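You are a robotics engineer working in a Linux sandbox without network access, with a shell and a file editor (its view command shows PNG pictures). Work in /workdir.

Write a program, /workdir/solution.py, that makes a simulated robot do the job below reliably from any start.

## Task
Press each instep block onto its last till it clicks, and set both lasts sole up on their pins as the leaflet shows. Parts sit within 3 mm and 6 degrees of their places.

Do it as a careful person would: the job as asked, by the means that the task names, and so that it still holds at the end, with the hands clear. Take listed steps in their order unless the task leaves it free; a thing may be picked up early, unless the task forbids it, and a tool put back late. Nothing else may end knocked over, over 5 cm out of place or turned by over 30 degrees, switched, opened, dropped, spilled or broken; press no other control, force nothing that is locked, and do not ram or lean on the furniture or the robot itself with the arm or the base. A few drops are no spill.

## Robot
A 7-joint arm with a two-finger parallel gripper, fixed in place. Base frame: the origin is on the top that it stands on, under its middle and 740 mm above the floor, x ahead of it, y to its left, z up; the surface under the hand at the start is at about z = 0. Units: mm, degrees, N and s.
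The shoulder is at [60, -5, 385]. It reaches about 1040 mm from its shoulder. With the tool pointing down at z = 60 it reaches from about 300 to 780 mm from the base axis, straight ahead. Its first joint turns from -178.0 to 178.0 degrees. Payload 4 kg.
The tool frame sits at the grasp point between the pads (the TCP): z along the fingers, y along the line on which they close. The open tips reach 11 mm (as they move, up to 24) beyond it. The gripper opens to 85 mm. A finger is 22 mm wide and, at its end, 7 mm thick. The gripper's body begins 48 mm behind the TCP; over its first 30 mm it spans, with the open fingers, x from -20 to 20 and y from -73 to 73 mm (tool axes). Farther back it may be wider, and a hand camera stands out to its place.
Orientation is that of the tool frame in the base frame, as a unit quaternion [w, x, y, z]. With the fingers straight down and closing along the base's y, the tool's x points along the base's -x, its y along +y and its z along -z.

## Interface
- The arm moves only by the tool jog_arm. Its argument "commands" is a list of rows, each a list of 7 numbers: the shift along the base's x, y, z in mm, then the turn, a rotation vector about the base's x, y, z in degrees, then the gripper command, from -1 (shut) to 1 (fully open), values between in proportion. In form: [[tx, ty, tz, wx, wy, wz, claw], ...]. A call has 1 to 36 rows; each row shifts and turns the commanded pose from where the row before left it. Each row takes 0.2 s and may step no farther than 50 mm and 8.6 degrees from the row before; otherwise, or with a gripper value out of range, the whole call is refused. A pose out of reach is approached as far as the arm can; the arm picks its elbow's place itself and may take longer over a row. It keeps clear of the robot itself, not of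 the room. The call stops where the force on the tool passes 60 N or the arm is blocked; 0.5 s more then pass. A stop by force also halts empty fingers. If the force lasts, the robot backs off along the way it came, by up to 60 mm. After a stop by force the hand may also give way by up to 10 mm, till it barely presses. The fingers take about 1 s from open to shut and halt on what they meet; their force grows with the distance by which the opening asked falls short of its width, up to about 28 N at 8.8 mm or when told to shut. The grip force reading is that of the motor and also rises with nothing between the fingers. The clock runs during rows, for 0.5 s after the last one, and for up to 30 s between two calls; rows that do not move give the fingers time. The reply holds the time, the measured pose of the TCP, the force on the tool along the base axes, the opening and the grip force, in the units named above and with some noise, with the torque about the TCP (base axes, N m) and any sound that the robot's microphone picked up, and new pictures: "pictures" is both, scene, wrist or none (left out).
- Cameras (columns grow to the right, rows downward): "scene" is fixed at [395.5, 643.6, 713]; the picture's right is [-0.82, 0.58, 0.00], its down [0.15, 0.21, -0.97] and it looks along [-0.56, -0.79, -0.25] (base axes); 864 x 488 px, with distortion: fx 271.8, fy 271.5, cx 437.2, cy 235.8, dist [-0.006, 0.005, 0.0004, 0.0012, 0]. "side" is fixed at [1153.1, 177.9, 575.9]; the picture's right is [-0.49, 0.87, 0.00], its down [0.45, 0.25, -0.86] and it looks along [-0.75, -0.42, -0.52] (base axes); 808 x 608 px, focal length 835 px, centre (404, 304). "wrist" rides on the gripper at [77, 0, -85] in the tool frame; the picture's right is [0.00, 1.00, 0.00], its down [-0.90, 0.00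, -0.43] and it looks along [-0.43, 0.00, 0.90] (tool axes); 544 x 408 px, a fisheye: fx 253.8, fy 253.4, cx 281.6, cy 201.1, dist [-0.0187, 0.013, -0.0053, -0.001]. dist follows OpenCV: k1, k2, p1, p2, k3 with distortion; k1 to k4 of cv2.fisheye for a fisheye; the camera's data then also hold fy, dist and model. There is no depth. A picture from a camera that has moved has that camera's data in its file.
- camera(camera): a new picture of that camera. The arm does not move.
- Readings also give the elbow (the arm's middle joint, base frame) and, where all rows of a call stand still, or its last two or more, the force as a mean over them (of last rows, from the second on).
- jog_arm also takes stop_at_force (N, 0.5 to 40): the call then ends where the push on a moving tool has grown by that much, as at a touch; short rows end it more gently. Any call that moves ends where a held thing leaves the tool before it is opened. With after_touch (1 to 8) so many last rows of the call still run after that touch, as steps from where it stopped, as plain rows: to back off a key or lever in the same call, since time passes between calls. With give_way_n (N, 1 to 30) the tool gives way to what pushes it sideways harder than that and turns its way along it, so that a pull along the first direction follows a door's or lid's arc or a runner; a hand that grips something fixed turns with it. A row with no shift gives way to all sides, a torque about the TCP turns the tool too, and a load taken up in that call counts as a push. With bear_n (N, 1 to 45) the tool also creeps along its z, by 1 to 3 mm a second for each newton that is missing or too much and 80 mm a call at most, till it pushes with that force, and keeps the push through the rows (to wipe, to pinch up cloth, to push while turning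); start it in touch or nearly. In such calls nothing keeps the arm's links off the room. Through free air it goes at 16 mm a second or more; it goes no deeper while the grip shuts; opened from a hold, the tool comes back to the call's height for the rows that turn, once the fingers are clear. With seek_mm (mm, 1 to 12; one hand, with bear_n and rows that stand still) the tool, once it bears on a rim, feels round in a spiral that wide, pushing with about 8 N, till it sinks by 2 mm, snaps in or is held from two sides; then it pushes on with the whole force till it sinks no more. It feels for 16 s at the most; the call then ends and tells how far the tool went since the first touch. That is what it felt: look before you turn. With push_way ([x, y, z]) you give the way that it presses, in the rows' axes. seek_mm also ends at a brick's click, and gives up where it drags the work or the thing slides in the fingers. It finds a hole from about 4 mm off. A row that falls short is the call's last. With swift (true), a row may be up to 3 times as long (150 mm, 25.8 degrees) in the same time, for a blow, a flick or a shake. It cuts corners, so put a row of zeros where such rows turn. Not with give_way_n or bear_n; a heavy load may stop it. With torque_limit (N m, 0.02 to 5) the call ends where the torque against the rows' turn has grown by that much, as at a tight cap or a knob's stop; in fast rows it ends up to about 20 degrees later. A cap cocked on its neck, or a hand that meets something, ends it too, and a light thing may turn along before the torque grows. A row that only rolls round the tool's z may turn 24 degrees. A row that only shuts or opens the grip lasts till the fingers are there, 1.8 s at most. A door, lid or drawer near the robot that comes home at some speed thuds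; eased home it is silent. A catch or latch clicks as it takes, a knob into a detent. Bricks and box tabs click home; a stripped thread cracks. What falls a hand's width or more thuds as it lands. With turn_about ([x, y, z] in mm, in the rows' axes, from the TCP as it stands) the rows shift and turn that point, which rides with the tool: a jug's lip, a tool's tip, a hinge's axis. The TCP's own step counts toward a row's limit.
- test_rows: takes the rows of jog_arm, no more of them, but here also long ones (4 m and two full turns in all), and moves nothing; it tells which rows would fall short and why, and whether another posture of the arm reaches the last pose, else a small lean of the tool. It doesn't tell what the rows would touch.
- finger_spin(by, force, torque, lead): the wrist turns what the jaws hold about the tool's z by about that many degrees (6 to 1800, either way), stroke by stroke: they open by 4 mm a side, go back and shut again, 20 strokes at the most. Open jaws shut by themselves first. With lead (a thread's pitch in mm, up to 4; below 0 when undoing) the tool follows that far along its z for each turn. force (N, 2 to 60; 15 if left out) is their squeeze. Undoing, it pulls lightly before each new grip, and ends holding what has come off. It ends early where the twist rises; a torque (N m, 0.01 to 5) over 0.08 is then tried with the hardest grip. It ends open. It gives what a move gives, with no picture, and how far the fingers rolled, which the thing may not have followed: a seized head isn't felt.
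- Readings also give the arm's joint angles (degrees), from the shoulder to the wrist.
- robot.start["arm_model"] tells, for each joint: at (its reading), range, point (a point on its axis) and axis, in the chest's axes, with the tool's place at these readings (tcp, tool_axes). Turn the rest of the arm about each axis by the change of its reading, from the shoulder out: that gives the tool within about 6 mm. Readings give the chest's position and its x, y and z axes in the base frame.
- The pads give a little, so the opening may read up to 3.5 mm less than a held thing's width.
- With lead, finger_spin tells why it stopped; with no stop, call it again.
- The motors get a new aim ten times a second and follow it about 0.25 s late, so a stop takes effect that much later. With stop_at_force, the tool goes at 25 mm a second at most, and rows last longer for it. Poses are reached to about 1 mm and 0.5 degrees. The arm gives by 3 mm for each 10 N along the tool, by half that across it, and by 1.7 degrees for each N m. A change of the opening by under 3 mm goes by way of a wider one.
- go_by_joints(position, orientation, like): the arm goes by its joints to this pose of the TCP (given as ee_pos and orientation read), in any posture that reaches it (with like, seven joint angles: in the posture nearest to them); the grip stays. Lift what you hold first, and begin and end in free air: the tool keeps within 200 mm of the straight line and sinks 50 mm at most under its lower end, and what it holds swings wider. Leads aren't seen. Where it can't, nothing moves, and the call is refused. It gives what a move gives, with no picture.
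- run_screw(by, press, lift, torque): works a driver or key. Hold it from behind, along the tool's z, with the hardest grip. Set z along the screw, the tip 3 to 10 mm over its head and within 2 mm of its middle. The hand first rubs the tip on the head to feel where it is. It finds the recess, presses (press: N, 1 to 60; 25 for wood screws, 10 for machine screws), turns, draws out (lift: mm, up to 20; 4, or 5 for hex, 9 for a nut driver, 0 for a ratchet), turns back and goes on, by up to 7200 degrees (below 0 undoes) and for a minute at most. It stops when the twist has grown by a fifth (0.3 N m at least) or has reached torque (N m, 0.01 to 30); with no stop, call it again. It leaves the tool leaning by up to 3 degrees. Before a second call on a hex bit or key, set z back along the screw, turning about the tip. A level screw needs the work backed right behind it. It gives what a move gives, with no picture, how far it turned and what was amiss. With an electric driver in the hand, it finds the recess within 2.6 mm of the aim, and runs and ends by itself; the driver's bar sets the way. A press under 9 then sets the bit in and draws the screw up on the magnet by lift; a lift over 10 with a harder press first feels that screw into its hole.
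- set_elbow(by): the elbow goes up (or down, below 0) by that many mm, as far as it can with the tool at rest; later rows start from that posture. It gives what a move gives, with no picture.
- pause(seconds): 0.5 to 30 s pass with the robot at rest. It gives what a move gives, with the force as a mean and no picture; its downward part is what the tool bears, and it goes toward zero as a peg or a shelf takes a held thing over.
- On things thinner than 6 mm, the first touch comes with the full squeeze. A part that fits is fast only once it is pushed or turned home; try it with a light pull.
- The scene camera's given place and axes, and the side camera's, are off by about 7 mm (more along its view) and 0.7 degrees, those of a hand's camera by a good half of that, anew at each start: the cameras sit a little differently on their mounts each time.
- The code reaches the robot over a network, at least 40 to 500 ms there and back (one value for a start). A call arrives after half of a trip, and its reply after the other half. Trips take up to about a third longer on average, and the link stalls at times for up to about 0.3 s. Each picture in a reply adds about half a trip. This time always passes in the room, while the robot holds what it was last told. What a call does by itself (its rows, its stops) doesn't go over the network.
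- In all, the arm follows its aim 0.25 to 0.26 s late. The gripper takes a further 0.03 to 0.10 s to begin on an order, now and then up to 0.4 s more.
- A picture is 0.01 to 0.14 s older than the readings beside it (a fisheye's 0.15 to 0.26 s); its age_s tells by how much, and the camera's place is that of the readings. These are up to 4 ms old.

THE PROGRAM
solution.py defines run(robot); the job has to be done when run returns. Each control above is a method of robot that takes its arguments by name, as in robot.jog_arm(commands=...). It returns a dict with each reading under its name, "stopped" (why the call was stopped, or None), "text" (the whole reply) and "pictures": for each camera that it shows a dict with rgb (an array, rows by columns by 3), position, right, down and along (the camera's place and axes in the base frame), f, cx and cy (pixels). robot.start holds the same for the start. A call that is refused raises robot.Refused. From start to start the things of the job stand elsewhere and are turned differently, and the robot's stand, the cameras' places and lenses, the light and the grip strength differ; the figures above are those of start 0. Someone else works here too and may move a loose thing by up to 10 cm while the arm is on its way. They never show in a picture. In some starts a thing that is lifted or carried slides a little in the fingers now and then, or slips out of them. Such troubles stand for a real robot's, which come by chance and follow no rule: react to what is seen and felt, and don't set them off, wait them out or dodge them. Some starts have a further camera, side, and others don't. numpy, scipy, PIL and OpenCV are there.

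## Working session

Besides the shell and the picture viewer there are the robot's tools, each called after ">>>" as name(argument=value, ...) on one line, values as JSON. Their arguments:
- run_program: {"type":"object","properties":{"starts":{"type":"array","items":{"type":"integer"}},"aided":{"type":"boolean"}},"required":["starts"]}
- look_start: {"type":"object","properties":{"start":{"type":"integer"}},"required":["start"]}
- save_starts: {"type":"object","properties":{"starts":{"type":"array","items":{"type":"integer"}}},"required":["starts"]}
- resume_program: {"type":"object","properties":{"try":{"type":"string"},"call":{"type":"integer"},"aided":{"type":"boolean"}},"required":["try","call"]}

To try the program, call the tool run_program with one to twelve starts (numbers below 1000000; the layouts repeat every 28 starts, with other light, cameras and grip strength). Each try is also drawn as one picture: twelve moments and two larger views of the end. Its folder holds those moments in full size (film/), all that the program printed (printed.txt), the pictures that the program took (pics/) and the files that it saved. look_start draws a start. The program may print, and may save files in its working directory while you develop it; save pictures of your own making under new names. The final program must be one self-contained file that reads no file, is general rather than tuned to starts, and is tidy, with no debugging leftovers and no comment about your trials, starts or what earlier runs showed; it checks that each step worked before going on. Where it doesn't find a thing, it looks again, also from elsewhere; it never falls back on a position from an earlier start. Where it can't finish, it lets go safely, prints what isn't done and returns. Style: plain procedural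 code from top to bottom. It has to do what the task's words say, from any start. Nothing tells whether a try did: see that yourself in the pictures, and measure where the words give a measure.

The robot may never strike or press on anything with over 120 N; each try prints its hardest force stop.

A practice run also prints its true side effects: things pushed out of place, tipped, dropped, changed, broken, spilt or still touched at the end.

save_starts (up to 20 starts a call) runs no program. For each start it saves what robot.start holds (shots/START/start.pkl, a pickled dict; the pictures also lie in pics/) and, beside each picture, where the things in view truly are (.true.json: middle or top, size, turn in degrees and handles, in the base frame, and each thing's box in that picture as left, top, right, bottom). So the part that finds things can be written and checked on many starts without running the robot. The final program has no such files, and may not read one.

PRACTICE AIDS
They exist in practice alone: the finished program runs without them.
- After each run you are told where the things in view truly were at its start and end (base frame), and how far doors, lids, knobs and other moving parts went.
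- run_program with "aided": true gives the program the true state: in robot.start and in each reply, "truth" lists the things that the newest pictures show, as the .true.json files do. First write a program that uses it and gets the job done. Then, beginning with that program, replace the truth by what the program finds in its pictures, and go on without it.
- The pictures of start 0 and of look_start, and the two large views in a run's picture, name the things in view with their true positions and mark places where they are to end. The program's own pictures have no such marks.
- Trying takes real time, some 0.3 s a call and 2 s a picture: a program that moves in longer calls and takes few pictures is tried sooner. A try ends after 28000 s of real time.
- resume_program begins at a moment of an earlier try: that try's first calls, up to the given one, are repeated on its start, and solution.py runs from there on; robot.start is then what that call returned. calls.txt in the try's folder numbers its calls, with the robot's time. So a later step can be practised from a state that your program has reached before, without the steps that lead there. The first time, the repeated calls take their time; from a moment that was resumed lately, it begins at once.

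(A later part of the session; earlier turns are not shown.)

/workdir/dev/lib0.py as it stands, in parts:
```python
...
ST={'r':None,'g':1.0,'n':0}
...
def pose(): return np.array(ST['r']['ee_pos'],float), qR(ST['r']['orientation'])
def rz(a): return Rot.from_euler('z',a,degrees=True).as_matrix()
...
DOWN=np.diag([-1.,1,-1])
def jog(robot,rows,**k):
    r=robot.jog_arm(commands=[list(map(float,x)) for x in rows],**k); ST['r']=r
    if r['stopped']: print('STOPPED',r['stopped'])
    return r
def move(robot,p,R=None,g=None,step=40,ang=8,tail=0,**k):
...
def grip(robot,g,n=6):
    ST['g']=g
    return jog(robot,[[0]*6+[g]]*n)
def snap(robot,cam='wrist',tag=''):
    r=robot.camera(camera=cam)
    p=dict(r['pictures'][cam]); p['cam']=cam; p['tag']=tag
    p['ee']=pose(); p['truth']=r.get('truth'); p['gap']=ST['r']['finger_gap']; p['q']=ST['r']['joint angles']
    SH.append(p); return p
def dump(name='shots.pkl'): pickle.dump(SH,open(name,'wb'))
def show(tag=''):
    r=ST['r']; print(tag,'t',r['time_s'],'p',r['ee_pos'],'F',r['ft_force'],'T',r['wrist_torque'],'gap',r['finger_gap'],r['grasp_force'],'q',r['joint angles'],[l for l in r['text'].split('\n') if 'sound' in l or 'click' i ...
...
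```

```bash
cd /workdir; ls runs/004_start0; head -c 5000 runs/004_start0/printed.txt; python3 -c "
import pickle,numpy as np
from PIL import Image
S=pickle.load(open('runs/004_start0/shots.pkl','rb'))
H=[s for s in S if s['tag']=='hand']
W=Image.new('RGB',(1600,1300))
for i,s in enumerate(H):
    W.paste(Image.fromarray(s['rgb']).crop((280,0,680,400)).resize((640,640),Image.LANCZOS).crop((50,0,583,640)),(533*(i%3),640*(i//3)))
W.save('v/a.png')
"
```

```text
calls.txt
film
film.png
pics
printed.txt
shots.pkl
solution.py
[{'name': 'left last', 'centre': [606.0, -241.0, 34.0], 'size': [68.0, 181.0, 69.0], 'yaw': 42.0, 'tilt': 0, 'foot_top_z': [0.0, 69.0]}, {'name': 'right last', 'centre': [76.0, -513.0, 34.0], 'size': [68.0, 181.0, 69.0], 'yaw': 45.0, 'tilt': 0, 'foot_top_z': [0.0, 69.0]}, {'name': 'yellow instep block', 'centre': [346.0, -360.0, 16.0], 'size': [50.0, 57.0, 32.0], 'yaw': -105.0, 'tilt': 0, 'foot_top_z': [0.0, 32.0]}, {'name': 'blue instep block', 'centre': [747.0, -210.0, 16.0], 'size': [50.0, 57.0, 32.0], 'yaw': -176.0, 'tilt': 0, 'foot_top_z': [0.0, 32.0]}]
{'stopped': None, 'text': 'would fall short: row 2 (row 2: joint 4 at its end (1 is at the shoulder); short by 669.0 mm and 0.0 degrees; no clear posture reaches the last pose from here)', 'would fall short': 'row 2 (row 2: joint 4 at its end (1 is at the shoulder); short by 669.0 mm and 0.0 degrees; no clear posture reaches the last pose from here)', 'truth': [{'name': 'left last', 'centre': [606.0, -241.0, 34.0], 'size': [68.0, 181.0, 69.0], 'yaw': 42.0, 'tilt': 0, 'foot_top_z': [0.0, 69.0]}, {'name': 'right last', 'centre': [76.0, -513.0, 34.0], 'size': [68.0, 181.0, 69.0], 'yaw': 45.0, 'tilt': 0, 'foot_top_z': [0.0, 69.0]}, {'name': 'yellow instep block', 'centre': [346.0, -360.0, 16.0], 'size':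 [50.0, 57.0, 32.0], 'yaw': -105.0, 'tilt': 0, 'foot_top_z': [0.0, 32.0]}, {'name': 'blue instep block', 'centre': [747.0, -210.0, 16.0], 'size': [50.0, 57.0, 32.0], 'yaw': -176.0, 'tilt': 0, 'foot_top_z': [0.0, 32.0]}], 'pictures': {}}
 t 3.4 p [557.7, -61.2, 202.3] F [-0.1, 0.1, 1.0] T [-0.04, -0.03, 0.01] gap 85.3 0.0 q [29.2, 90.9, 117.4, 93.5, -89.2, 117.3, -175.2] []
 t 6.0 p [561.2, -60.8, 200.6] F [0.2, -0.9, 0.2] T [0.01, -0.02, -0.03] gap 85.3 0.0 q [33.0, 77.9, 99.8, 92.8, -77.1, 98.9, -134.5] []
 t 8.5 p [560.0, -61.2, 200.2] F [-0.2, -0.1, -1.1] T [-0.01, 0.0, 0.0] gap 85.3 0.0 q [33.0, 74.9, 96.0, 93.1, -74.6, 95.3, -89.6] []
time_s: 19.3
ee_pos: [560.5, -59.0, 200.3]
orientation: [-0.002, 0.489, 0.873, 0.001]
ft_force: [0.3, 0.3, -0.2]
mean force: [0.22, -0.07, -0.29]
wrist_torque: [0.01, 0.01, 0.03]
finger_gap: 85.3
grasp_force: 0.0
joint angles: [31.5, 85.1, 109.1, 92.8, -83.8, 108.9, -175.3]
elbow: [423.7, 207.5, 412.2]
joints allow a turn about the tool's z of: [0.0, -360.0]
chest position: [-0.1, 0.1, 384.7]
chest axes: [[1.0, 0.0, 0.0], [0.0, 1.0, 0.0], [0.0, 0.0, 1.0]]
dict_keys(['stopped', 'text', 'time_s', 'ee_pos', 'orientation', 'ft_force', 'mean force', 'wrist_torque', 'finger_gap', 'grasp_force', 'joint angles', 'elbow', "joints allow a turn about the tool's z of", 'chest position', 'chest axes', 'truth', 'pictures'])
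last -90 0 err [-45.8  164.25  55.95] t 20.4 p [560.2, -61.3, 199.1] F [0.1, -0.5, 0.0] T [0.0, -0.01, 0.01] gap 85.3 0.0 q [29.3, 90.4, 116.1, 92.8, -88.9, 116.2, -175.3] []
last -90 25 err [-45.1  201.32  56.25] t 21.6 p [560.9, -71.8, 195.7] F [-1.0, 0.1, 0.4] T [0.01, -0.02, -0.02] gap 85.3 0.0 q [26.9, 90.7, 115.8, 91.6, -90.1, 117.6, -175.1] []
last -45 0 err [-1.38 -0.32  2.25] t 24.0 p [593.7, -230.4, 145.4] F [0.1, 0.3, 0.2] T [-0.01, 0.0, 0.01] gap 85.3 0.0 q [9.8, 85.0, 97.4, 77.2, -86.8, 98.3, -157.2] []
last -45 25 err [-12.92  11.52   1.45] t 25.6 p [615.8, -252.2, 140.9] F [0.1, -0.4, 0.8] T [0.03, 0.01, 0.02] gap 85.3 0.0 q [-8.9, 84.3, 89.8, 40.1, -84.7, 110.6, -175.7] []
last 0 0 err [0.95 0.7  0.45] t 28.2 p [591.5, -240.3, 143.6] F [-0.2, -0.4, 0.1] T [0.03, 0.01, 0.0] gap 85.3 0.0 q [8.4, 78.5, 86.6, 76.7, -78.3, 89.6, -111.7] []
last 0 25 err [-4.62  1.   -0.85] t 30.4 p [633.5, -240.0, 138.6] F [0.5, 0.1, 0.4] T [0.0, 0.0, 0.01] gap 85.3 0.2 q [-17.3, 85.9, 82.5, 2.0, -73.7, 115.4, -158.6] []
last 45 0 err [ 0.42 -1.08 -0.15] t 33.5 p [595.5, -253.0, 143.0] F [0.7, -0.4, 0.1] T [0.01, 0.02, 0.01] gap 85.3 0.0 q [4.3, 70.5, 71.5, 73.7, -65.7, 79.1, -71.1] []
last 45 25 err [-0.12  0.78 -0.15] t 35.7 p [628.6, -217.5, 139.3] F [0.3, -0.5, 0.2] T [0.02, 0.01, 0.0] gap 85.3 0.1 q [10.8, 81.4, 78.8, 49.8, -51.3, 90.1, -97.4] []
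last 90 0 err [-0.9  -1.35  0.16] t 38.4 p [605.1, -257.8, 143.3] F [0.0, -0.3, -0.9] T [0.03, 0.01, -0.03] gap 85.3 0.1 q [1.4, 67.9, 64.3, 70.4, -59.5, 75.7, -30.4] []
last 90 25 err [ 1.1   0.18 -0.65] t 40.5 p [607.1, -208.7, 138.8] F [0.6, 0.4, -0.1] T [0.01, 0.01, 0.04] gap 85.3 0.1 q [26.3, 74.2, 75.5, 85.1, -55.9, 57.6, -41.8] []
last 135 0 err [-0.42  0.22  0.85] t 43.3 p [616.5, -251.7, 144.0] F [0.2, 0.4, -1.3] T [0.0, 0.01, 0.03] gap 85.3 0.1 q [-0.6, 64.8, 55.6, 68.8, -52.2, 71.3, 10.3] []
last 135 25 err [ 0.22 -0.52 -0.55] t 45.4 p [583.5, -218.8, 138.9] F [-0.2, 0.1, -0.2] T [0.03, -0.03, -0.01] gap 85.3 0.0 q [15.7, 53.6, 51.1, 107.4, -75.8, 26.4, 36.3] []
blue -90 0 err [-74.9  26.3  46.9] t 52.1 p [672.1, -187.6, 146.9] F [0.4, -1.0, -0.1] T [0.03, 0.0, -0.02] gap 85.3 0.1 q [9.3, 81.5, 89.8, 60.2, -82.5, 93.9, -175.3] []
blue -90 25 err [-74.9   54.99  47.1 ] t 53.3 p [672.1, -187.5, 147.1] F [0.4, -0.2, -1.1] T [0.0, -0.01, 0.01] gap 85.3 0.1 q [9.4, 81.4,
```

View /workdir/v/a.png

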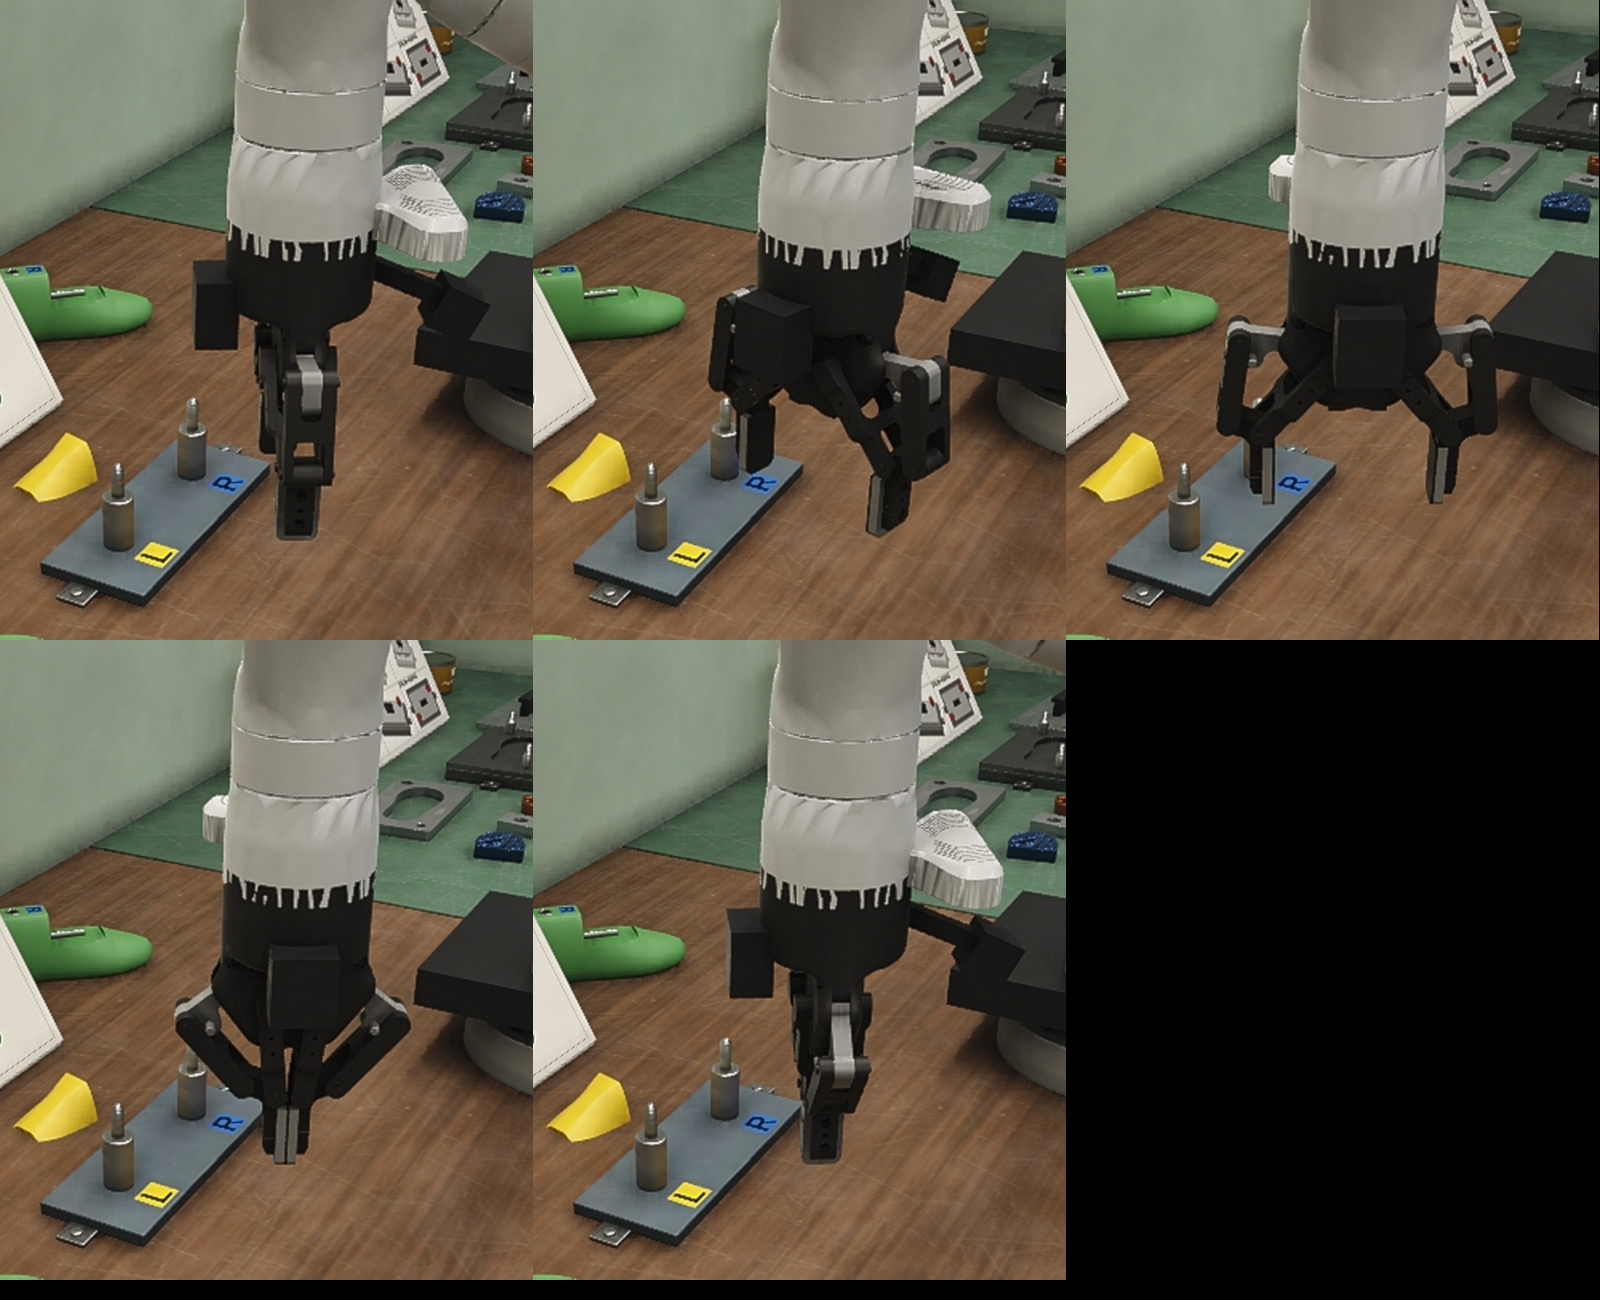

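```bash
cd /workdir; python3 -c "
import pickle,numpy as np
from PIL import Image
S=pickle.load(open('runs/004_start0/shots.pkl','rb'))
H=[s for s in S if s['tag']=='last']
H=[H[i] for i in (2,3,5,7,9,11)]
W=Image.new('RGB',(1680,1120))
for i,s in enumerate(H):
    W.paste(Image.fromarray(s['rgb']).crop((142,60,422,340)).resize((560,560),Image.LANCZOS),(560*(i%3),560*(i//3)))
W.save('v/a.png')
H=[s for s in S if s['tag']=='blue']
H=[H[i] for i in (4,6,7,9,10,11)]
W=Image.new('RGB',(1500,1400))
for i,s in enumerate(H):
    W.paste(Image.fromarray(s['rgb']).crop((202,120,362,280)).resize((400,400),Image.LANCZOS),(400*(i%3),400*(i//3)))
H=[s for s in S if s['tag']=='stand']
for i,s in enumerate([H[0],H[1],H[9]]):
    W.paste(Image.fromarray(s['rgb']).crop((142,60,422,340)).resize((500,500),Image.LANCZOS),(500*(i%3),800))
W.crop((0,0,1500,1300)).save('v/b.png')
"
```

```text
(no output)
```

View /workdir/v/a.png

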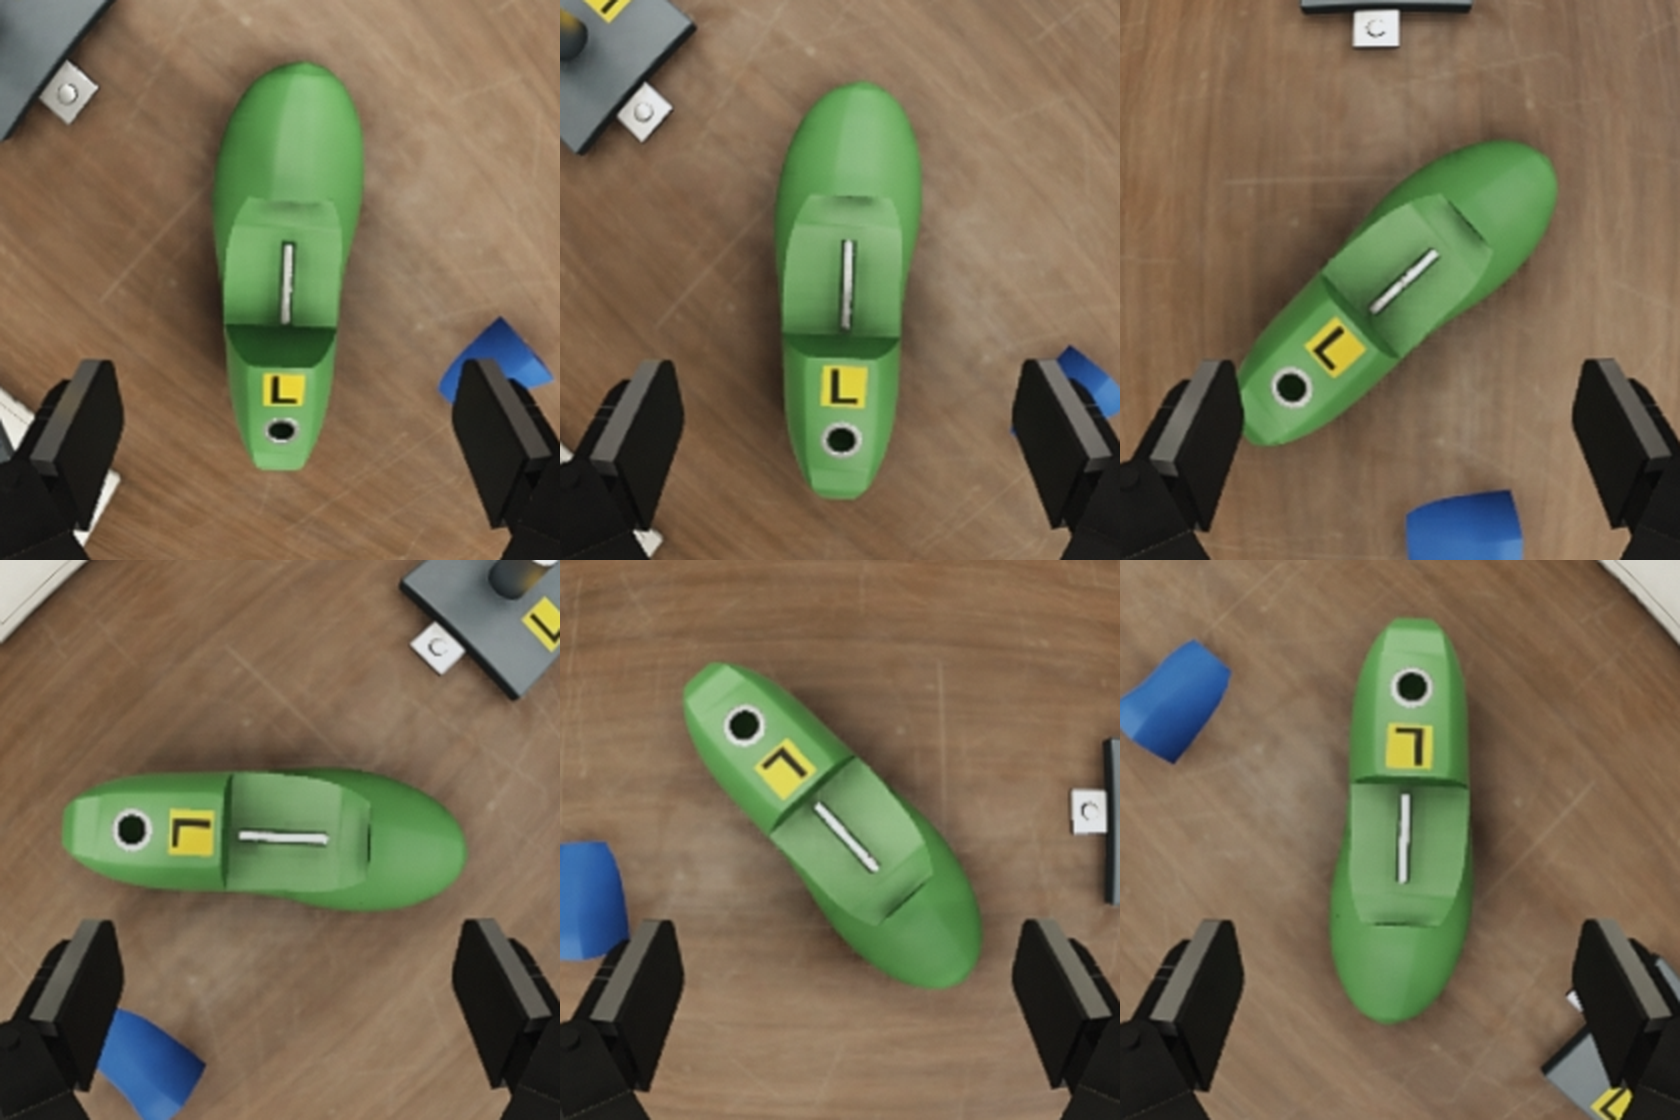

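View /workdir/v/b.png

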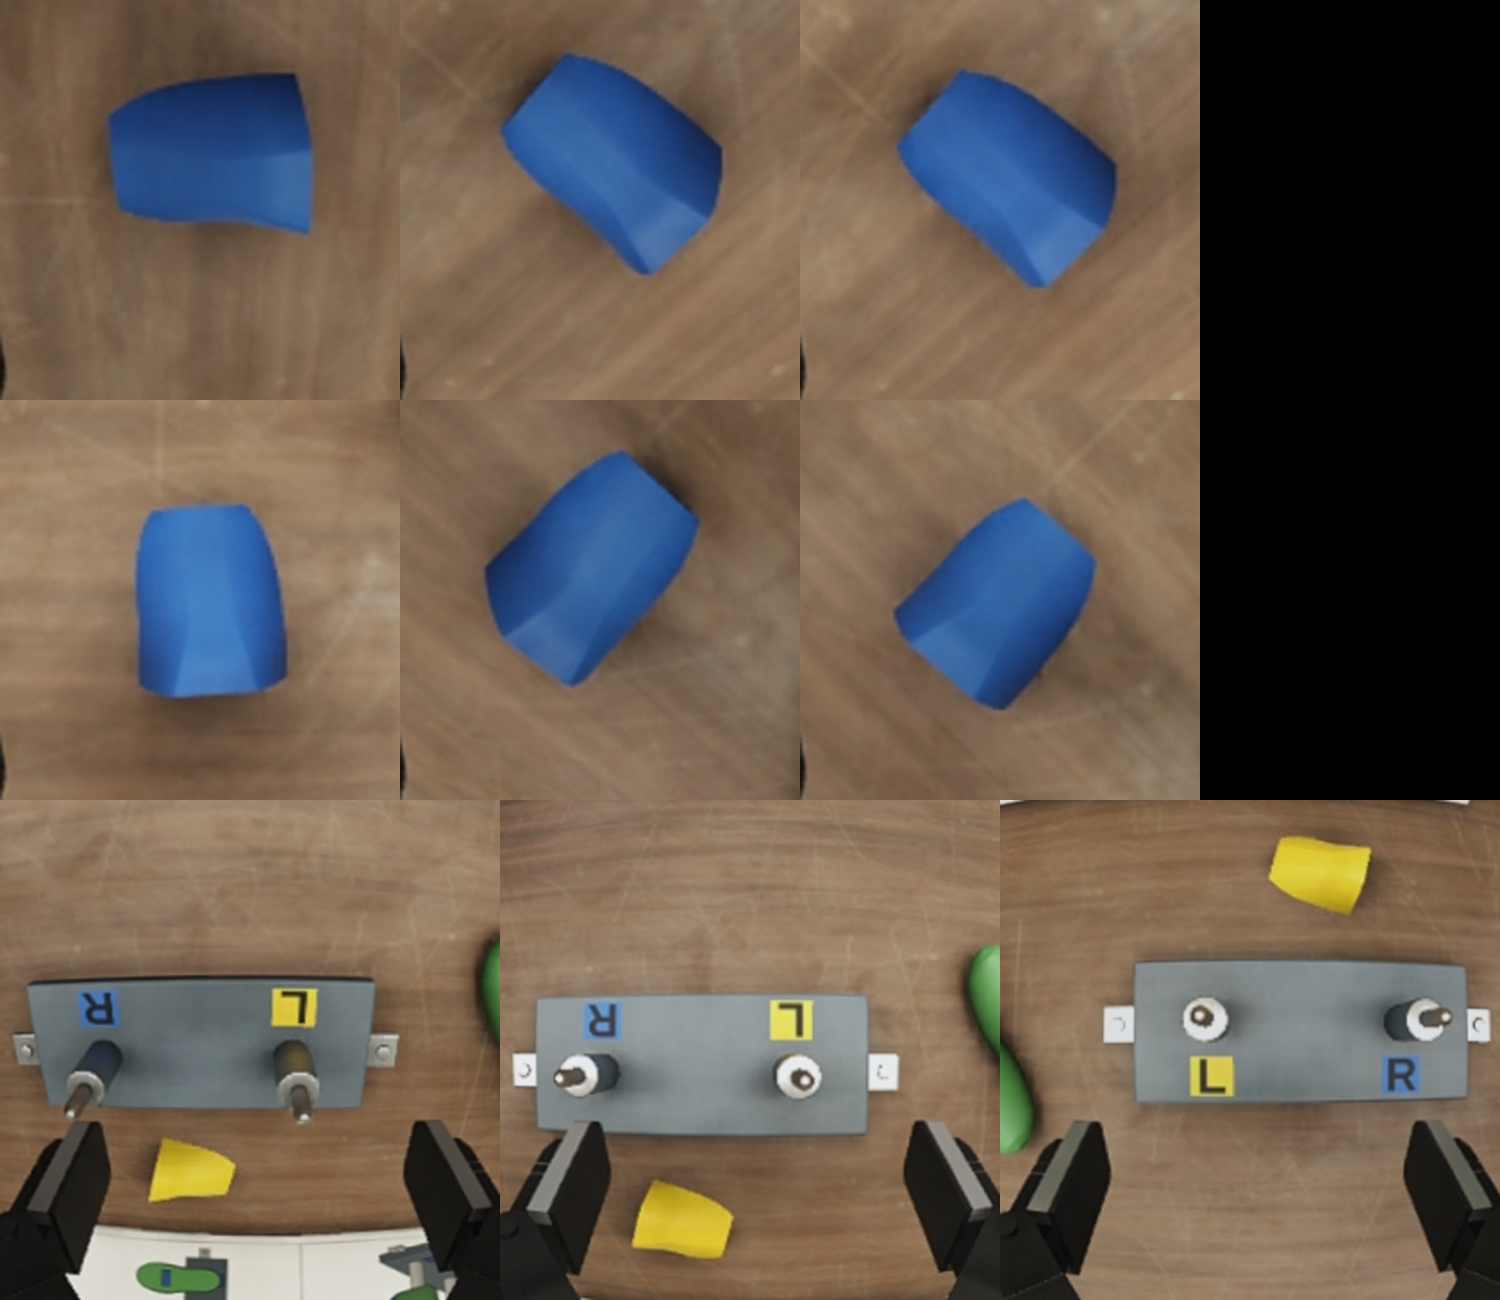

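```bash
cd /workdir; cat > dev/cam.py <<'EOF'
import numpy as np, cv2, pickle
from scipy.spatial.transform import Rotation as Rot
from scipy.optimize import least_squares
np.set_printoptions(precision=2,suppress=True,linewidth=160)
def camRT(s,c=None):
    R=np.array([s['right'],s['down'],s['along']],float).T
    u,_,vt=np.linalg.svd(R); R=u@vt
    p=np.array(s['position'],float)
    if c is not None:
        p=p+R@c[:3]; R=R@Rot.from_rotvec(np.radians(c[3:6])).as_matrix()
    return p,R
def proj(s,P,c=None):
    p,R=camRT(s,c); Q=(np.asarray(P,float)-p)@R
    if s.get('model')=='fisheye':
        r=np.hypot(Q[...,0],Q[...,1])+1e-9; t=np.arctan2(r,Q[...,2]); k=s['dist']; t2=t*t
        d=t*(1+t2*(k[0]+t2*(k[1]+t2*(k[2]+t2*k[3]))))/r
        x,y=Q[...,0]*d,Q[...,1]*d
    else:
        x,y=Q[...,0]/Q[...,2],Q[...,1]/Q[...,2]
        if 'dist' in s:
            k=s['dist']; r2=x*x+y*y; g=1+k[0]*r2+k[1]*r2*r2
            x,y=x*g+2*k[2]*x*y+k[3]*(r2+2*x*x),y*g+k[2]*(r2+2*y*y)+2*k[3]*x*y
    return np.stack([s['cx']+s['f']*x,s['cy']+s.get('fy',s['f'])*y],-1)
def rays(s,uv,c=None):
    p,R=camRT(s,c); uv=np.asarray(uv,float)
    x=(uv[...,0]-s['cx'])/s['f']; y=(uv[...,1]-s['cy'])/s.get('fy',s['f'])
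    if s.get('model')=='fisheye':
        d=np.hypot(x,y)+1e-9; t=d.copy(); k=s['dist']
        for _ in range(6):
            t2=t*t; t=d/(1+t2*(k[0]+t2*(k[1]+t2*(k[2]+t2*k[3]))))
        v=np.stack([x/d*np.sin(t),y/d*np.sin(t),np.cos(t)],-1)
    else:
        v=np.stack([x,y,np.ones_like(x)],-1); v/=np.linalg.norm(v,axis=-1,keepdims=True)
    return p,v@R.T
def onz(s,uv,z=0,c=None):
    p,v=rays(s,uv,c); return p+v*((z-p[2])/v[...,2:3])
def ortho(s,o,ex,ey,nx,ny,res,c=None):
    gx,gy=np.meshgrid((np.arange(nx)-(nx-1)/2)*res,(np.arange(ny)-(ny-1)/2)*res)
    P=np.array(o,float)+gx[...,None]*np.array(ex,float)+gy[...,None]*np.array(ey,float)
    uv=proj(s,P,c).astype(np.float32)
    return cv2.remap(s['rgb'],uv[...,0],uv[...,1],cv2.INTER_CUBIC),uv,P
EOF
cat > dev/cal1.py <<'EOF'
from cam import *
S=[s for s in pickle.load(open('../runs/004_start0/shots.pkl','rb')) if s['cam']=='wrist' and s['tag']!='shut']
for s in S[::5]:
    p,R=s['ee']; pc,Rc=camRT(s); print(R.T@(pc-p),np.degrees(Rot.from_matrix(R.T@Rc).as_rotvec()),s['age_s'])
# table-plane texture matching in rectified views
O=[]
for s in S:
    im,uv,P=ortho(s,[560,-200,0],[1,0,0],[0,1,0],700,500,1.0)
    hsv=cv2.cvtColor(im,cv2.COLOR_RGB2HSV)
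    ok=((hsv[...,0]<18)&(hsv[...,1]>50)&(hsv[...,1]<170)&(hsv[...,2]>60)&(uv[...,0]>20)&(uv[...,0]<524)&(uv[...,1]>5)&(uv[...,1]<400)).astype(np.uint8)
    ok&=np.linalg.norm(P-camRT(s)[0],axis=-1)<380
    ok=cv2.erode(ok,np.ones((9,9)))
    g=cv2.cvtColor(im,cv2.COLOR_RGB2GRAY).astype(np.float32)
    g=cv2.GaussianBlur(g,(0,0),1.0)-cv2.GaussianBlur(g,(0,0),5)
    O.append((g,ok,uv,P))
M=[]
h=20;w=14
for i in range(len(S)):
  for j in range(i+1,len(S)):
    if (i+j)%2: continue
    for y in range(40,460,40):
      for x in range(40,660,40):
        if O[i][1][y-h:y+h+1,x-h:x+h+1].min()==0 or O[j][1][y-h-6:y+h+7,x-h-6:x+h+7].min()==0: continue
        r=cv2.matchTemplate(O[j][0][y-h-w:y+h+w+1,x-h-w:x+h+w+1],O[i][0][y-h:y+h+1,x-h:x+h+1],cv2.TM_CCOEFF_NORMED)
        _,m,_,(a,b)=cv2.minMaxLoc(r)
        if m<.6 or min(a,b)==0 or max(a,b)==2*w: continue
        da=.5*(r[b,a-1]-r[b,a+1])/(r[b,a-1]-2*m+r[b,a+1]); db=.5*(r[b-1,a]-r[b+1,a])/(r[b-1,a]-2*m+r[b+1,a])
        P=O[i][3][y,x]; Q=P+[a-w+da,b-w+db,0]
        M.append((i,j,*proj(S[i],P),*proj(S[j],Q)))
M=np.array(M); print(len(M))
def res(c):
    A=np.zeros((len(M),3));B=A.copy()
    for i,s in enumerate(S):
        k=M[:,0]==i
        if k.any(): A[k]=onz(s,M[k,2:4],c[6],c)
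        k=M[:,1]==i
        if k.any(): B[k]=onz(s,M[k,4:6],c[6],c)
    return (A-B)[:,:2].ravel()
print('before',np.median(abs(res(np.zeros(7)))))
r=least_squares(res,np.zeros(7),loss='cauchy',f_scale=.5); print(r.x,np.median(abs(r.fun)))
for i in range(len(S)):
    k=(M[:,0]==i);k2=M[:,1]==i
    e=np.r_[r.fun.reshape(-1,2)[k],-r.fun.reshape(-1,2)[k2]]
    if len(e): print(i,len(e),np.median(e,0),end='; ')
np.save('c004.npy',r.x)
EOF
cd dev; time python3 cal1.py
```

```text
[ 77.38   0.68 -84.63] [-19.87 -19.96  88.37] 0.191
[ 76.47  -0.2  -84.6 ] [-20.03 -19.85  88.38] 0.183
[ 76.73  -0.56 -84.46] [-20.15 -20.02  88.45] 0.19
[ 77.02   0.93 -84.48] [-19.83 -20.07  88.42] 0.17
[ 76.2   -0.64 -84.54] [-20.05 -19.84  88.37] 0.194
[ 77.5    0.48 -84.19] [-19.94 -20.16  88.36] 0.176
[ 75.85   0.15 -84.68] [-19.98 -19.79  88.38] 0.172
[ 76.88  -0.91 -84.63] [-20.15 -20.    88.43] 0.179
3086
before 1.746412273969483
[-2.24  1.4  -1.87 -0.16  0.19 -0.02  0.01] 0.22665356765458
0 186 [-0.21  0.21]; 1 169 [-0.   -0.09]; 2 195 [ 0.09 -0.17]; 3 239 [-0.02 -0.14]; 4 166 [ 0.08 -0.14]; 5 211 [ 0.11 -0.09]; 6 176 [0.03 0.28]; 7 226 [-0.22  0.06]; 8 205 [0.15 0.17]; 9 228 [-0.28  0.09]; 10 200 [ 0.05 -0.15]; 11 222 [-0.2  -0.15]; 12 193 [0.05 0.31]; 13 211 [-0.03 -0.12]; 14 220 [-0.02  0.15]; 15 213 [-0.1   0.02]; 16 159 [0.43 0.09]; 17 164 [0.12 0.35]; 18 170 [-0.35 -0.13]; 19 158 [0.29 0.32]; 20 96 [ 0.05 -0.08]; 21 132 [ 0.26 -0.28]; 22 193 [-0.01 -0.35]; 23 134 [ 0.09 -0.29]; 24 143 [-0.09 -0.23]; 25 169 [-0.22 -0.11]; 26 136 [-0.27 -0.2 ]; 27 180 [0.1  0.05]; 28 97 [0.03 0.12]; 29 103 [0.   0.18]; 30 113 [-0.18 -0.1 ]; 31 176 [0.06 0.04]; 32 135 [ 0.13 -0.03]; 33 168 [ 0.19 -0.07]; 34 123 [0.32 0.23]; 35 163 [0.38 0.23]; 
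real	0m10.800s
user	0m9.704s
sys	0m1.822s
```

```bash
cd /workdir/dev; cat > t.py <<'EOF'
from cam import *
S=[s for s in pickle.load(open('../runs/004_start0/shots.pkl','rb')) if s['cam']=='wrist' and s['tag']!='shut']
c=np.load('c004.npy')
for s in S[::3]:
    p,R=s['ee']; pc,Rc=camRT(s); print(pc-p-R@[76.9,0,-84.6],p,s['q'])
from PIL import Image
# rectified views of last in its own frame; yaw 42 -> toe direction
a=np.radians(42+90); ex=np.array([np.cos(a),np.sin(a),0]); ey=np.array([-np.sin(a),np.cos(a),0])
L=[s for s in S if s['tag']=='last']
def grid(im,res,x0,y0):
    im=im.copy()
    for v in range(-100,101,10):
        u=int(round((im.shape[1]-1)/2+v/res)); w=int(round((im.shape[0]-1)/2-v/res))
        if 0<=u<im.shape[1]: im[::3,u]=(255,255,255) if v%50 else (255,0,0)
        if 0<=w<im.shape[0]: im[w,::3]=(255,255,255) if v%50 else (255,0,0)
    return im
rows=[]
for z in (69,37):
    rows.append(np.hstack([grid(ortho(L[i],[606,-241,z],ex,-ey,801,321,.25,c)[0],.25,0,0) for i in (7,11)]))
St=[s for s in S if s['tag']=='stand']
for z in (12,):
    rows.append(np.hstack([grid(ortho(St[i],[390,-240,z],[1,0,0],[0,-1,0],801,321,.35,c)[0],.35,0,0) for i in (1,9)]))
Image.fromarray(np.vstack(rows)).save('../v/a.png')
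EOF
python3 t.py
```

```text
[0.34 0.77 0.03] [560.2 -61.3 199.1] [29.3, 90.4, 116.1, 92.8, -88.9, 116.2, -175.3]
[ 0.15  0.25 -0.28] [ 615.8 -252.2  140.9] [-8.9, 84.3, 89.8, 40.1, -84.7, 110.6, -175.7]
[ 0.86  0.97 -0.02] [ 595.5 -253.   143. ] [4.3, 70.5, 71.5, 73.7, -65.7, 79.1, -71.1]
[ 0.32  0.71 -0.01] [ 607.1 -208.7  138.8] [26.3, 74.2, 75.5, 85.1, -55.9, 57.6, -41.8]
[ 0.48  0.33 -0.16] [ 672.1 -187.6  146.9] [9.3, 81.5, 89.8, 60.2, -82.5, 93.9, -175.3]
[ 0.59  0.73 -0.12] [ 673.7 -188.8  146. ] [9.1, 84.7, 96.4, 59.7, -88.8, 98.1, -175.3]
[ 0.51  0.77 -0.26] [ 750.3 -206.   101.7] [-5.0, 87.6, 93.9, 25.1, -92.6, 93.8, -105.1]
[ 0.54  0.38 -0.12] [ 747.6 -176.6   99.5] [14.8, 96.0, 110.3, 43.3, -86.6, 87.7, -62.7]
[0.34 0.24 0.03] [ 389.4 -205.8  179.4] [15.7, 79.3, 103.8, 117.5, -74.2, 96.8, -165.7]
[0.76 0.81 0.11] [ 413.1 -262.1  180.4] [-5.4, 71.7, 78.0, 79.9, -54.8, 102.1, -142.8]
[0.64 0.85 0.08] [ 366.2 -263.5  179.3] [2.0, 48.6, 68.0, 114.1, -54.5, 58.1, -41.6]
[0.54 0.47 0.03] [ 389.9 -207.6  178.5] [30.6, 46.9, 66.2, 127.5, -48.6, 25.9, -24.1]
```

View /workdir/v/a.png

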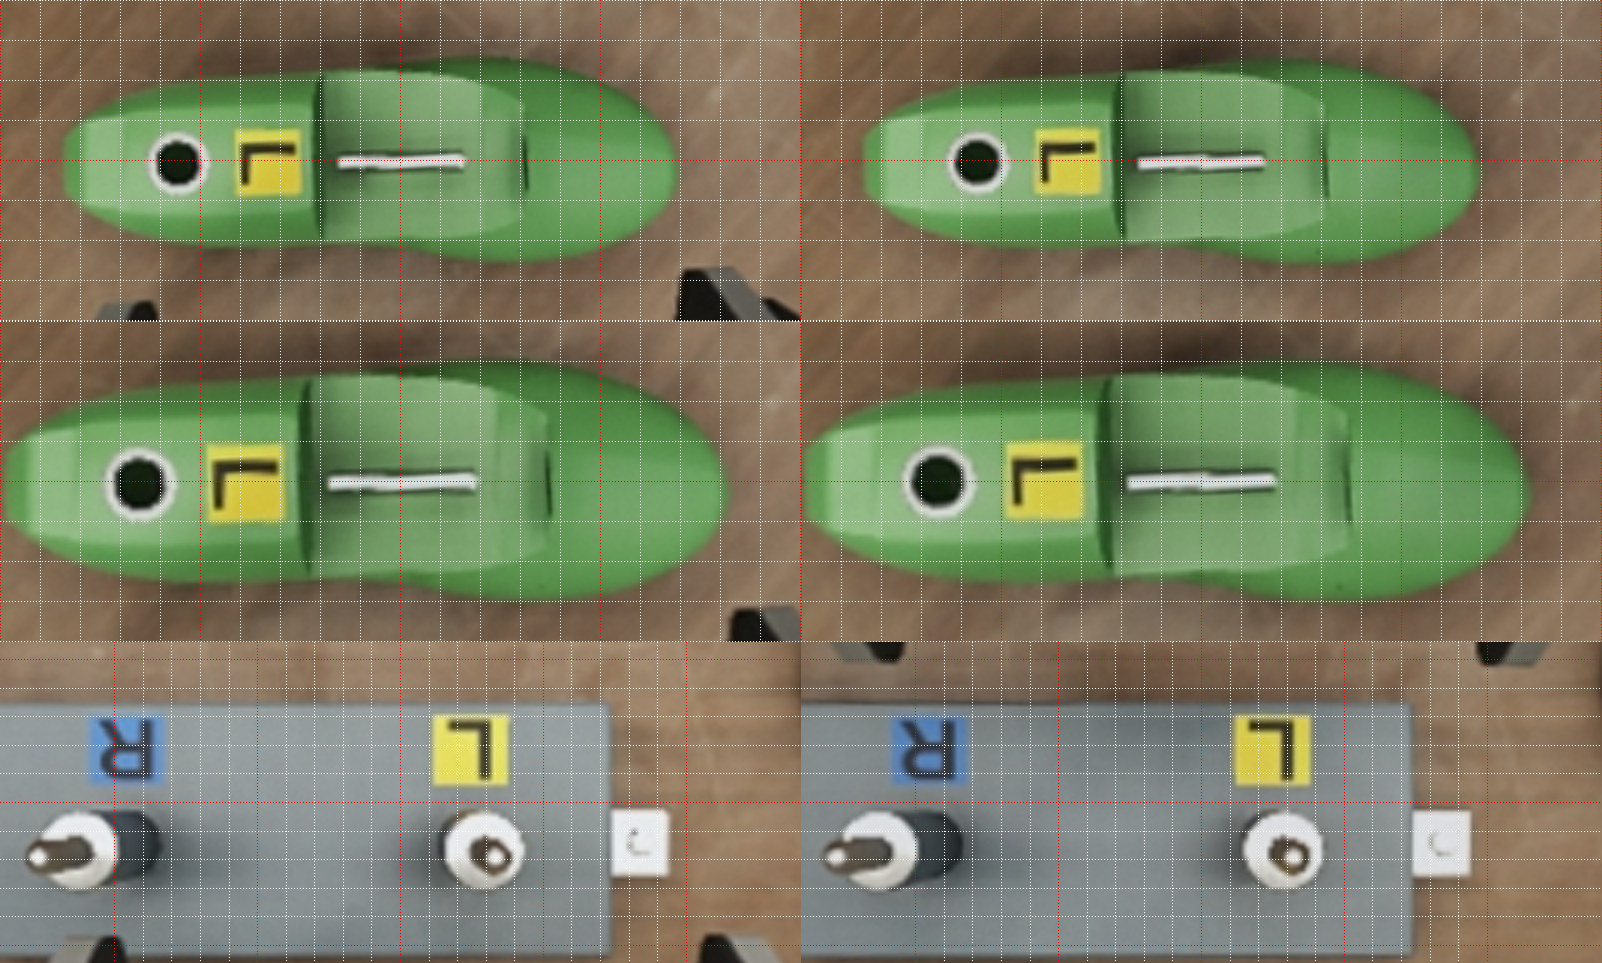

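```bash
cd /workdir; cat > dev/e2.py <<'EOF'
def fine(robot,p,R):
    move(robot,p,R,tail=2)
    p0,R0=pose()
    if np.linalg.norm(p0-p)>.5: move(robot,p,R,tail=2)
def run(robot):
    ST['r']=robot.start
    B=np.array([346,-360,0.]); ab=-15; L=np.array([606,-241,0.]); al=132
    Rb=rz(ab+180)@DOWN
    pb=B+rz(ab)@[-10,0,22.5]
    move(robot,[450,-200,300],rz(80)@DOWN)
    move(robot,pb+[0,0,130],Rb,g=.65); snap(robot,'wrist','yellow'); show()
    fine(robot,pb+[0,0,25],Rb); fine(robot,pb,Rb); show('at block'); snap(robot,'wrist','yellow')
    grip(robot,-1); show('gripped'); snap(robot,'wrist','yheld'); snap(robot,'side','yheld')
    move(robot,pb+[0,0,130],Rb,tail=3); show('lifted'); snap(robot,'wrist','yheld')
    Rl=rz(al+180)@DOWN
    pl=L+rz(al)@[7-10+.5,0,22.5+37]
    move(robot,[480,-260,170],rz(90)@DOWN)
    move(robot,[520,-260,170],rz(10)@DOWN)
    move(robot,pl+[0,0,50],Rl,tail=2); show('over'); snap(robot,'wrist','yheld'); snap(robot,'side','yheld')
    fine(robot,pl+[0,0,12],Rl); show('over'); snap(robot,'wrist','yheld'); snap(robot,'side','yheld')
    for i in range(22):
        r=jog(robot,[[0,0,-1,0,0,0,-1]]); show(f'down {i}')
        if abs(r['ft_force'][2])>35: break
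    print(r['text'])
    snap(robot,'wrist','yheld'); snap(robot,'side','yheld')
    grip(robot,.7); show('open')
    move(robot,pl+[0,0,90],Rl,g=1,tail=2); p=snap(robot,'wrist','joined'); snap(robot,'side','joined'); print(p['truth'])
    dump()
EOF
cat dev/lib0.py dev/e2.py > solution.py
```

```text
(no output)
```

>>> run_program(starts=[0], aided=true)

```text
start 0: the program ran to its end; ended at 54 s after 50 calls; force stops 0; side effects: none; picture: runs/005_start0/film.png
truly, at the start (base frame, mm): left last middle [606.0, -241.0, 34.0], turned 42.0 degrees; right last middle [76.0, -513.0, 34.0], turned 45.0 degrees; yellow instep block middle [346.0, -360.0, 16.0], turned -105.0 degrees; blue instep block middle [747.0, -210.0, 16.0], turned -176.0 degrees
truly, at the end (base frame, mm): left last middle [607.0, -242.0, 34.0], turned 42.0 degrees; right last middle [76.0, -513.0, 34.0], turned 45.0 degrees; yellow instep block middle [609.0, -232.0, 57.0], turned 43.0 degrees; blue instep block middle [747.0, -210.0, 16.0], turned -176.0 degrees; last leaflet middle [431.0, -528.0, 133.0], turned 179.0 degrees; sealed talc tin middle [755.0, -595.0, 60.0], turned -168.0 degrees
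4, 49.4, 72.5, -53.7, 61.3, -171.6] []
down 15 t 43.4 p [611.2, -242.6, 65.0] F [-3.5, 2.3, 15.8] T [-0.03, 0.04, 0.02] gap 48.0 26.8 q [-1.0, 69.4, 49.4, 72.5, -53.7, 61.2, -171.5] []
down 16 t 44.2 p [611.3, -242.6, 65.0] F [-4.6, 3.8, 17.6] T [-0.03, 0.03, 0.05] gap 48.0 27.9 q [-1.0, 69.4, 49.4, 72.5, -53.7, 61.2, -171.5] []
down 17 t 45.1 p [611.7, -242.7, 65.2] F [-5.3, 2.7, 19.0] T [-0.06, 0.05, 0.02] gap 48.0 27.3 q [-1.0, 69.4, 49.4, 72.5, -53.8, 61.1, -171.5] []
down 18 t 46.0 p [612.1, -242.9, 65.1] F [-5.4, 4.1, 21.2] T [-0.09, -0.03, 0.02] gap 48.0 27.2 q [-1.0, 69.4, 49.4, 72.5, -53.8, 61.1, -171.6] []
down 19 t 46.9 p [612.2, -242.9, 65.1] F [-6.3, 3.7, 21.3] T [-0.07, 0.03, 0.0] gap 48.0 27.2 q [-0.9, 69.4, 49.4, 72.5, -53.8, 61.0, -171.7] []
down 20 t 47.7 p [612.1, -242.6, 65.0] F [-6.5, 3.1, 23.0] T [-0.1, 0.08, -0.01] gap 48.0 27.3 q [-0.9, 69.4, 49.4, 72.6, -53.8, 61.0, -171.7] []
down 21 t 48.6 p [612.2, -242.6, 65.0] F [-6.8, 4.7, 24.3] T [-0.11, 0.05, -0.02] gap 48.0 27.5 q [-0.9, 69.4, 49.4, 72.6, -53.9, 60.9, -171.6] []
time_s: 48.6
ee_pos: [612.2, -242.6, 65.0]
orientation: [0.005, 0.406, 0.914, -0.003]
ft_force: [-6.8, 4.7, 24.3]
wrist_torque: [-0.11, 0.05, -0.02]
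finger_gap: 48.0
grasp_force: 27.5
joint angles: [-0.9, 69.4, 49.4, 72.6, -53.9, 60.9, -171.6]
elbow: [453.4, -12.4, 526.6]
joints allow a turn about the tool's z of: [10.0, -360.0]
chest position: [-0.3, 0.2, 384.7]
chest axes: [[1.0, 0.0, 0.0005], [0.0, 1.0, -0.0002], [-0.0005, 0.0002, 1.0]]
open t 51.9 p [612.2, -242.7, 64.1] F [-0.7, -0.1, -1.4] T [0.0, 0.02, 0.0] gap 72.7 0.1 q [-0.9, 69.4, 49.3, 72.7, -53.8, 60.7, -171.6] []
[{'name': 'left last', 'centre': [607.0, -242.0, 34.0], 'size': [68.0, 181.0, 69.0], 'yaw': 42.0, 'tilt': 0, 'foot_top_z': [0.0, 69.0]}, {'name': 'right last', 'centre': [76.0, -513.0, 34.0], 'size': [68.0, 181.0, 69.0], 'yaw': 45.0, 'tilt': 0, 'foot_top_z': [0.0, 69.0]}, {'name': 'yellow instep block', 'centre': [609.0, -232.0, 57.0], 'size': [50.0, 57.0, 32.0], 'yaw': 43.0, 'tilt': 15, 'foot_top_z': [35.0, 79.0]}, {'name': 'blue instep block', 'centre': [747.0, -210.0, 16.0], 'size': [50.0, 57.0, 32.0], 'yaw': -176.0, 'tilt': 0, 'foot_top_z': [0.0, 32.0]}, {'name': 'last leaflet', 'centre': [431.0, -528.0, 133.0], 'size': [420.0, 193.0, 265.0], 'yaw': 179.0, 'tilt': 0, 'foot_top_z': [0.0, 265.0]}, {'name': 'sealed talc tin', 'centre': [755.0, -595.0, 60.0], 'size': [66.0, 66.0, 120.0], 'yaw': -168.0, 'tilt': 0, 'foot_top_z': [0.0, 120.0]}]
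```

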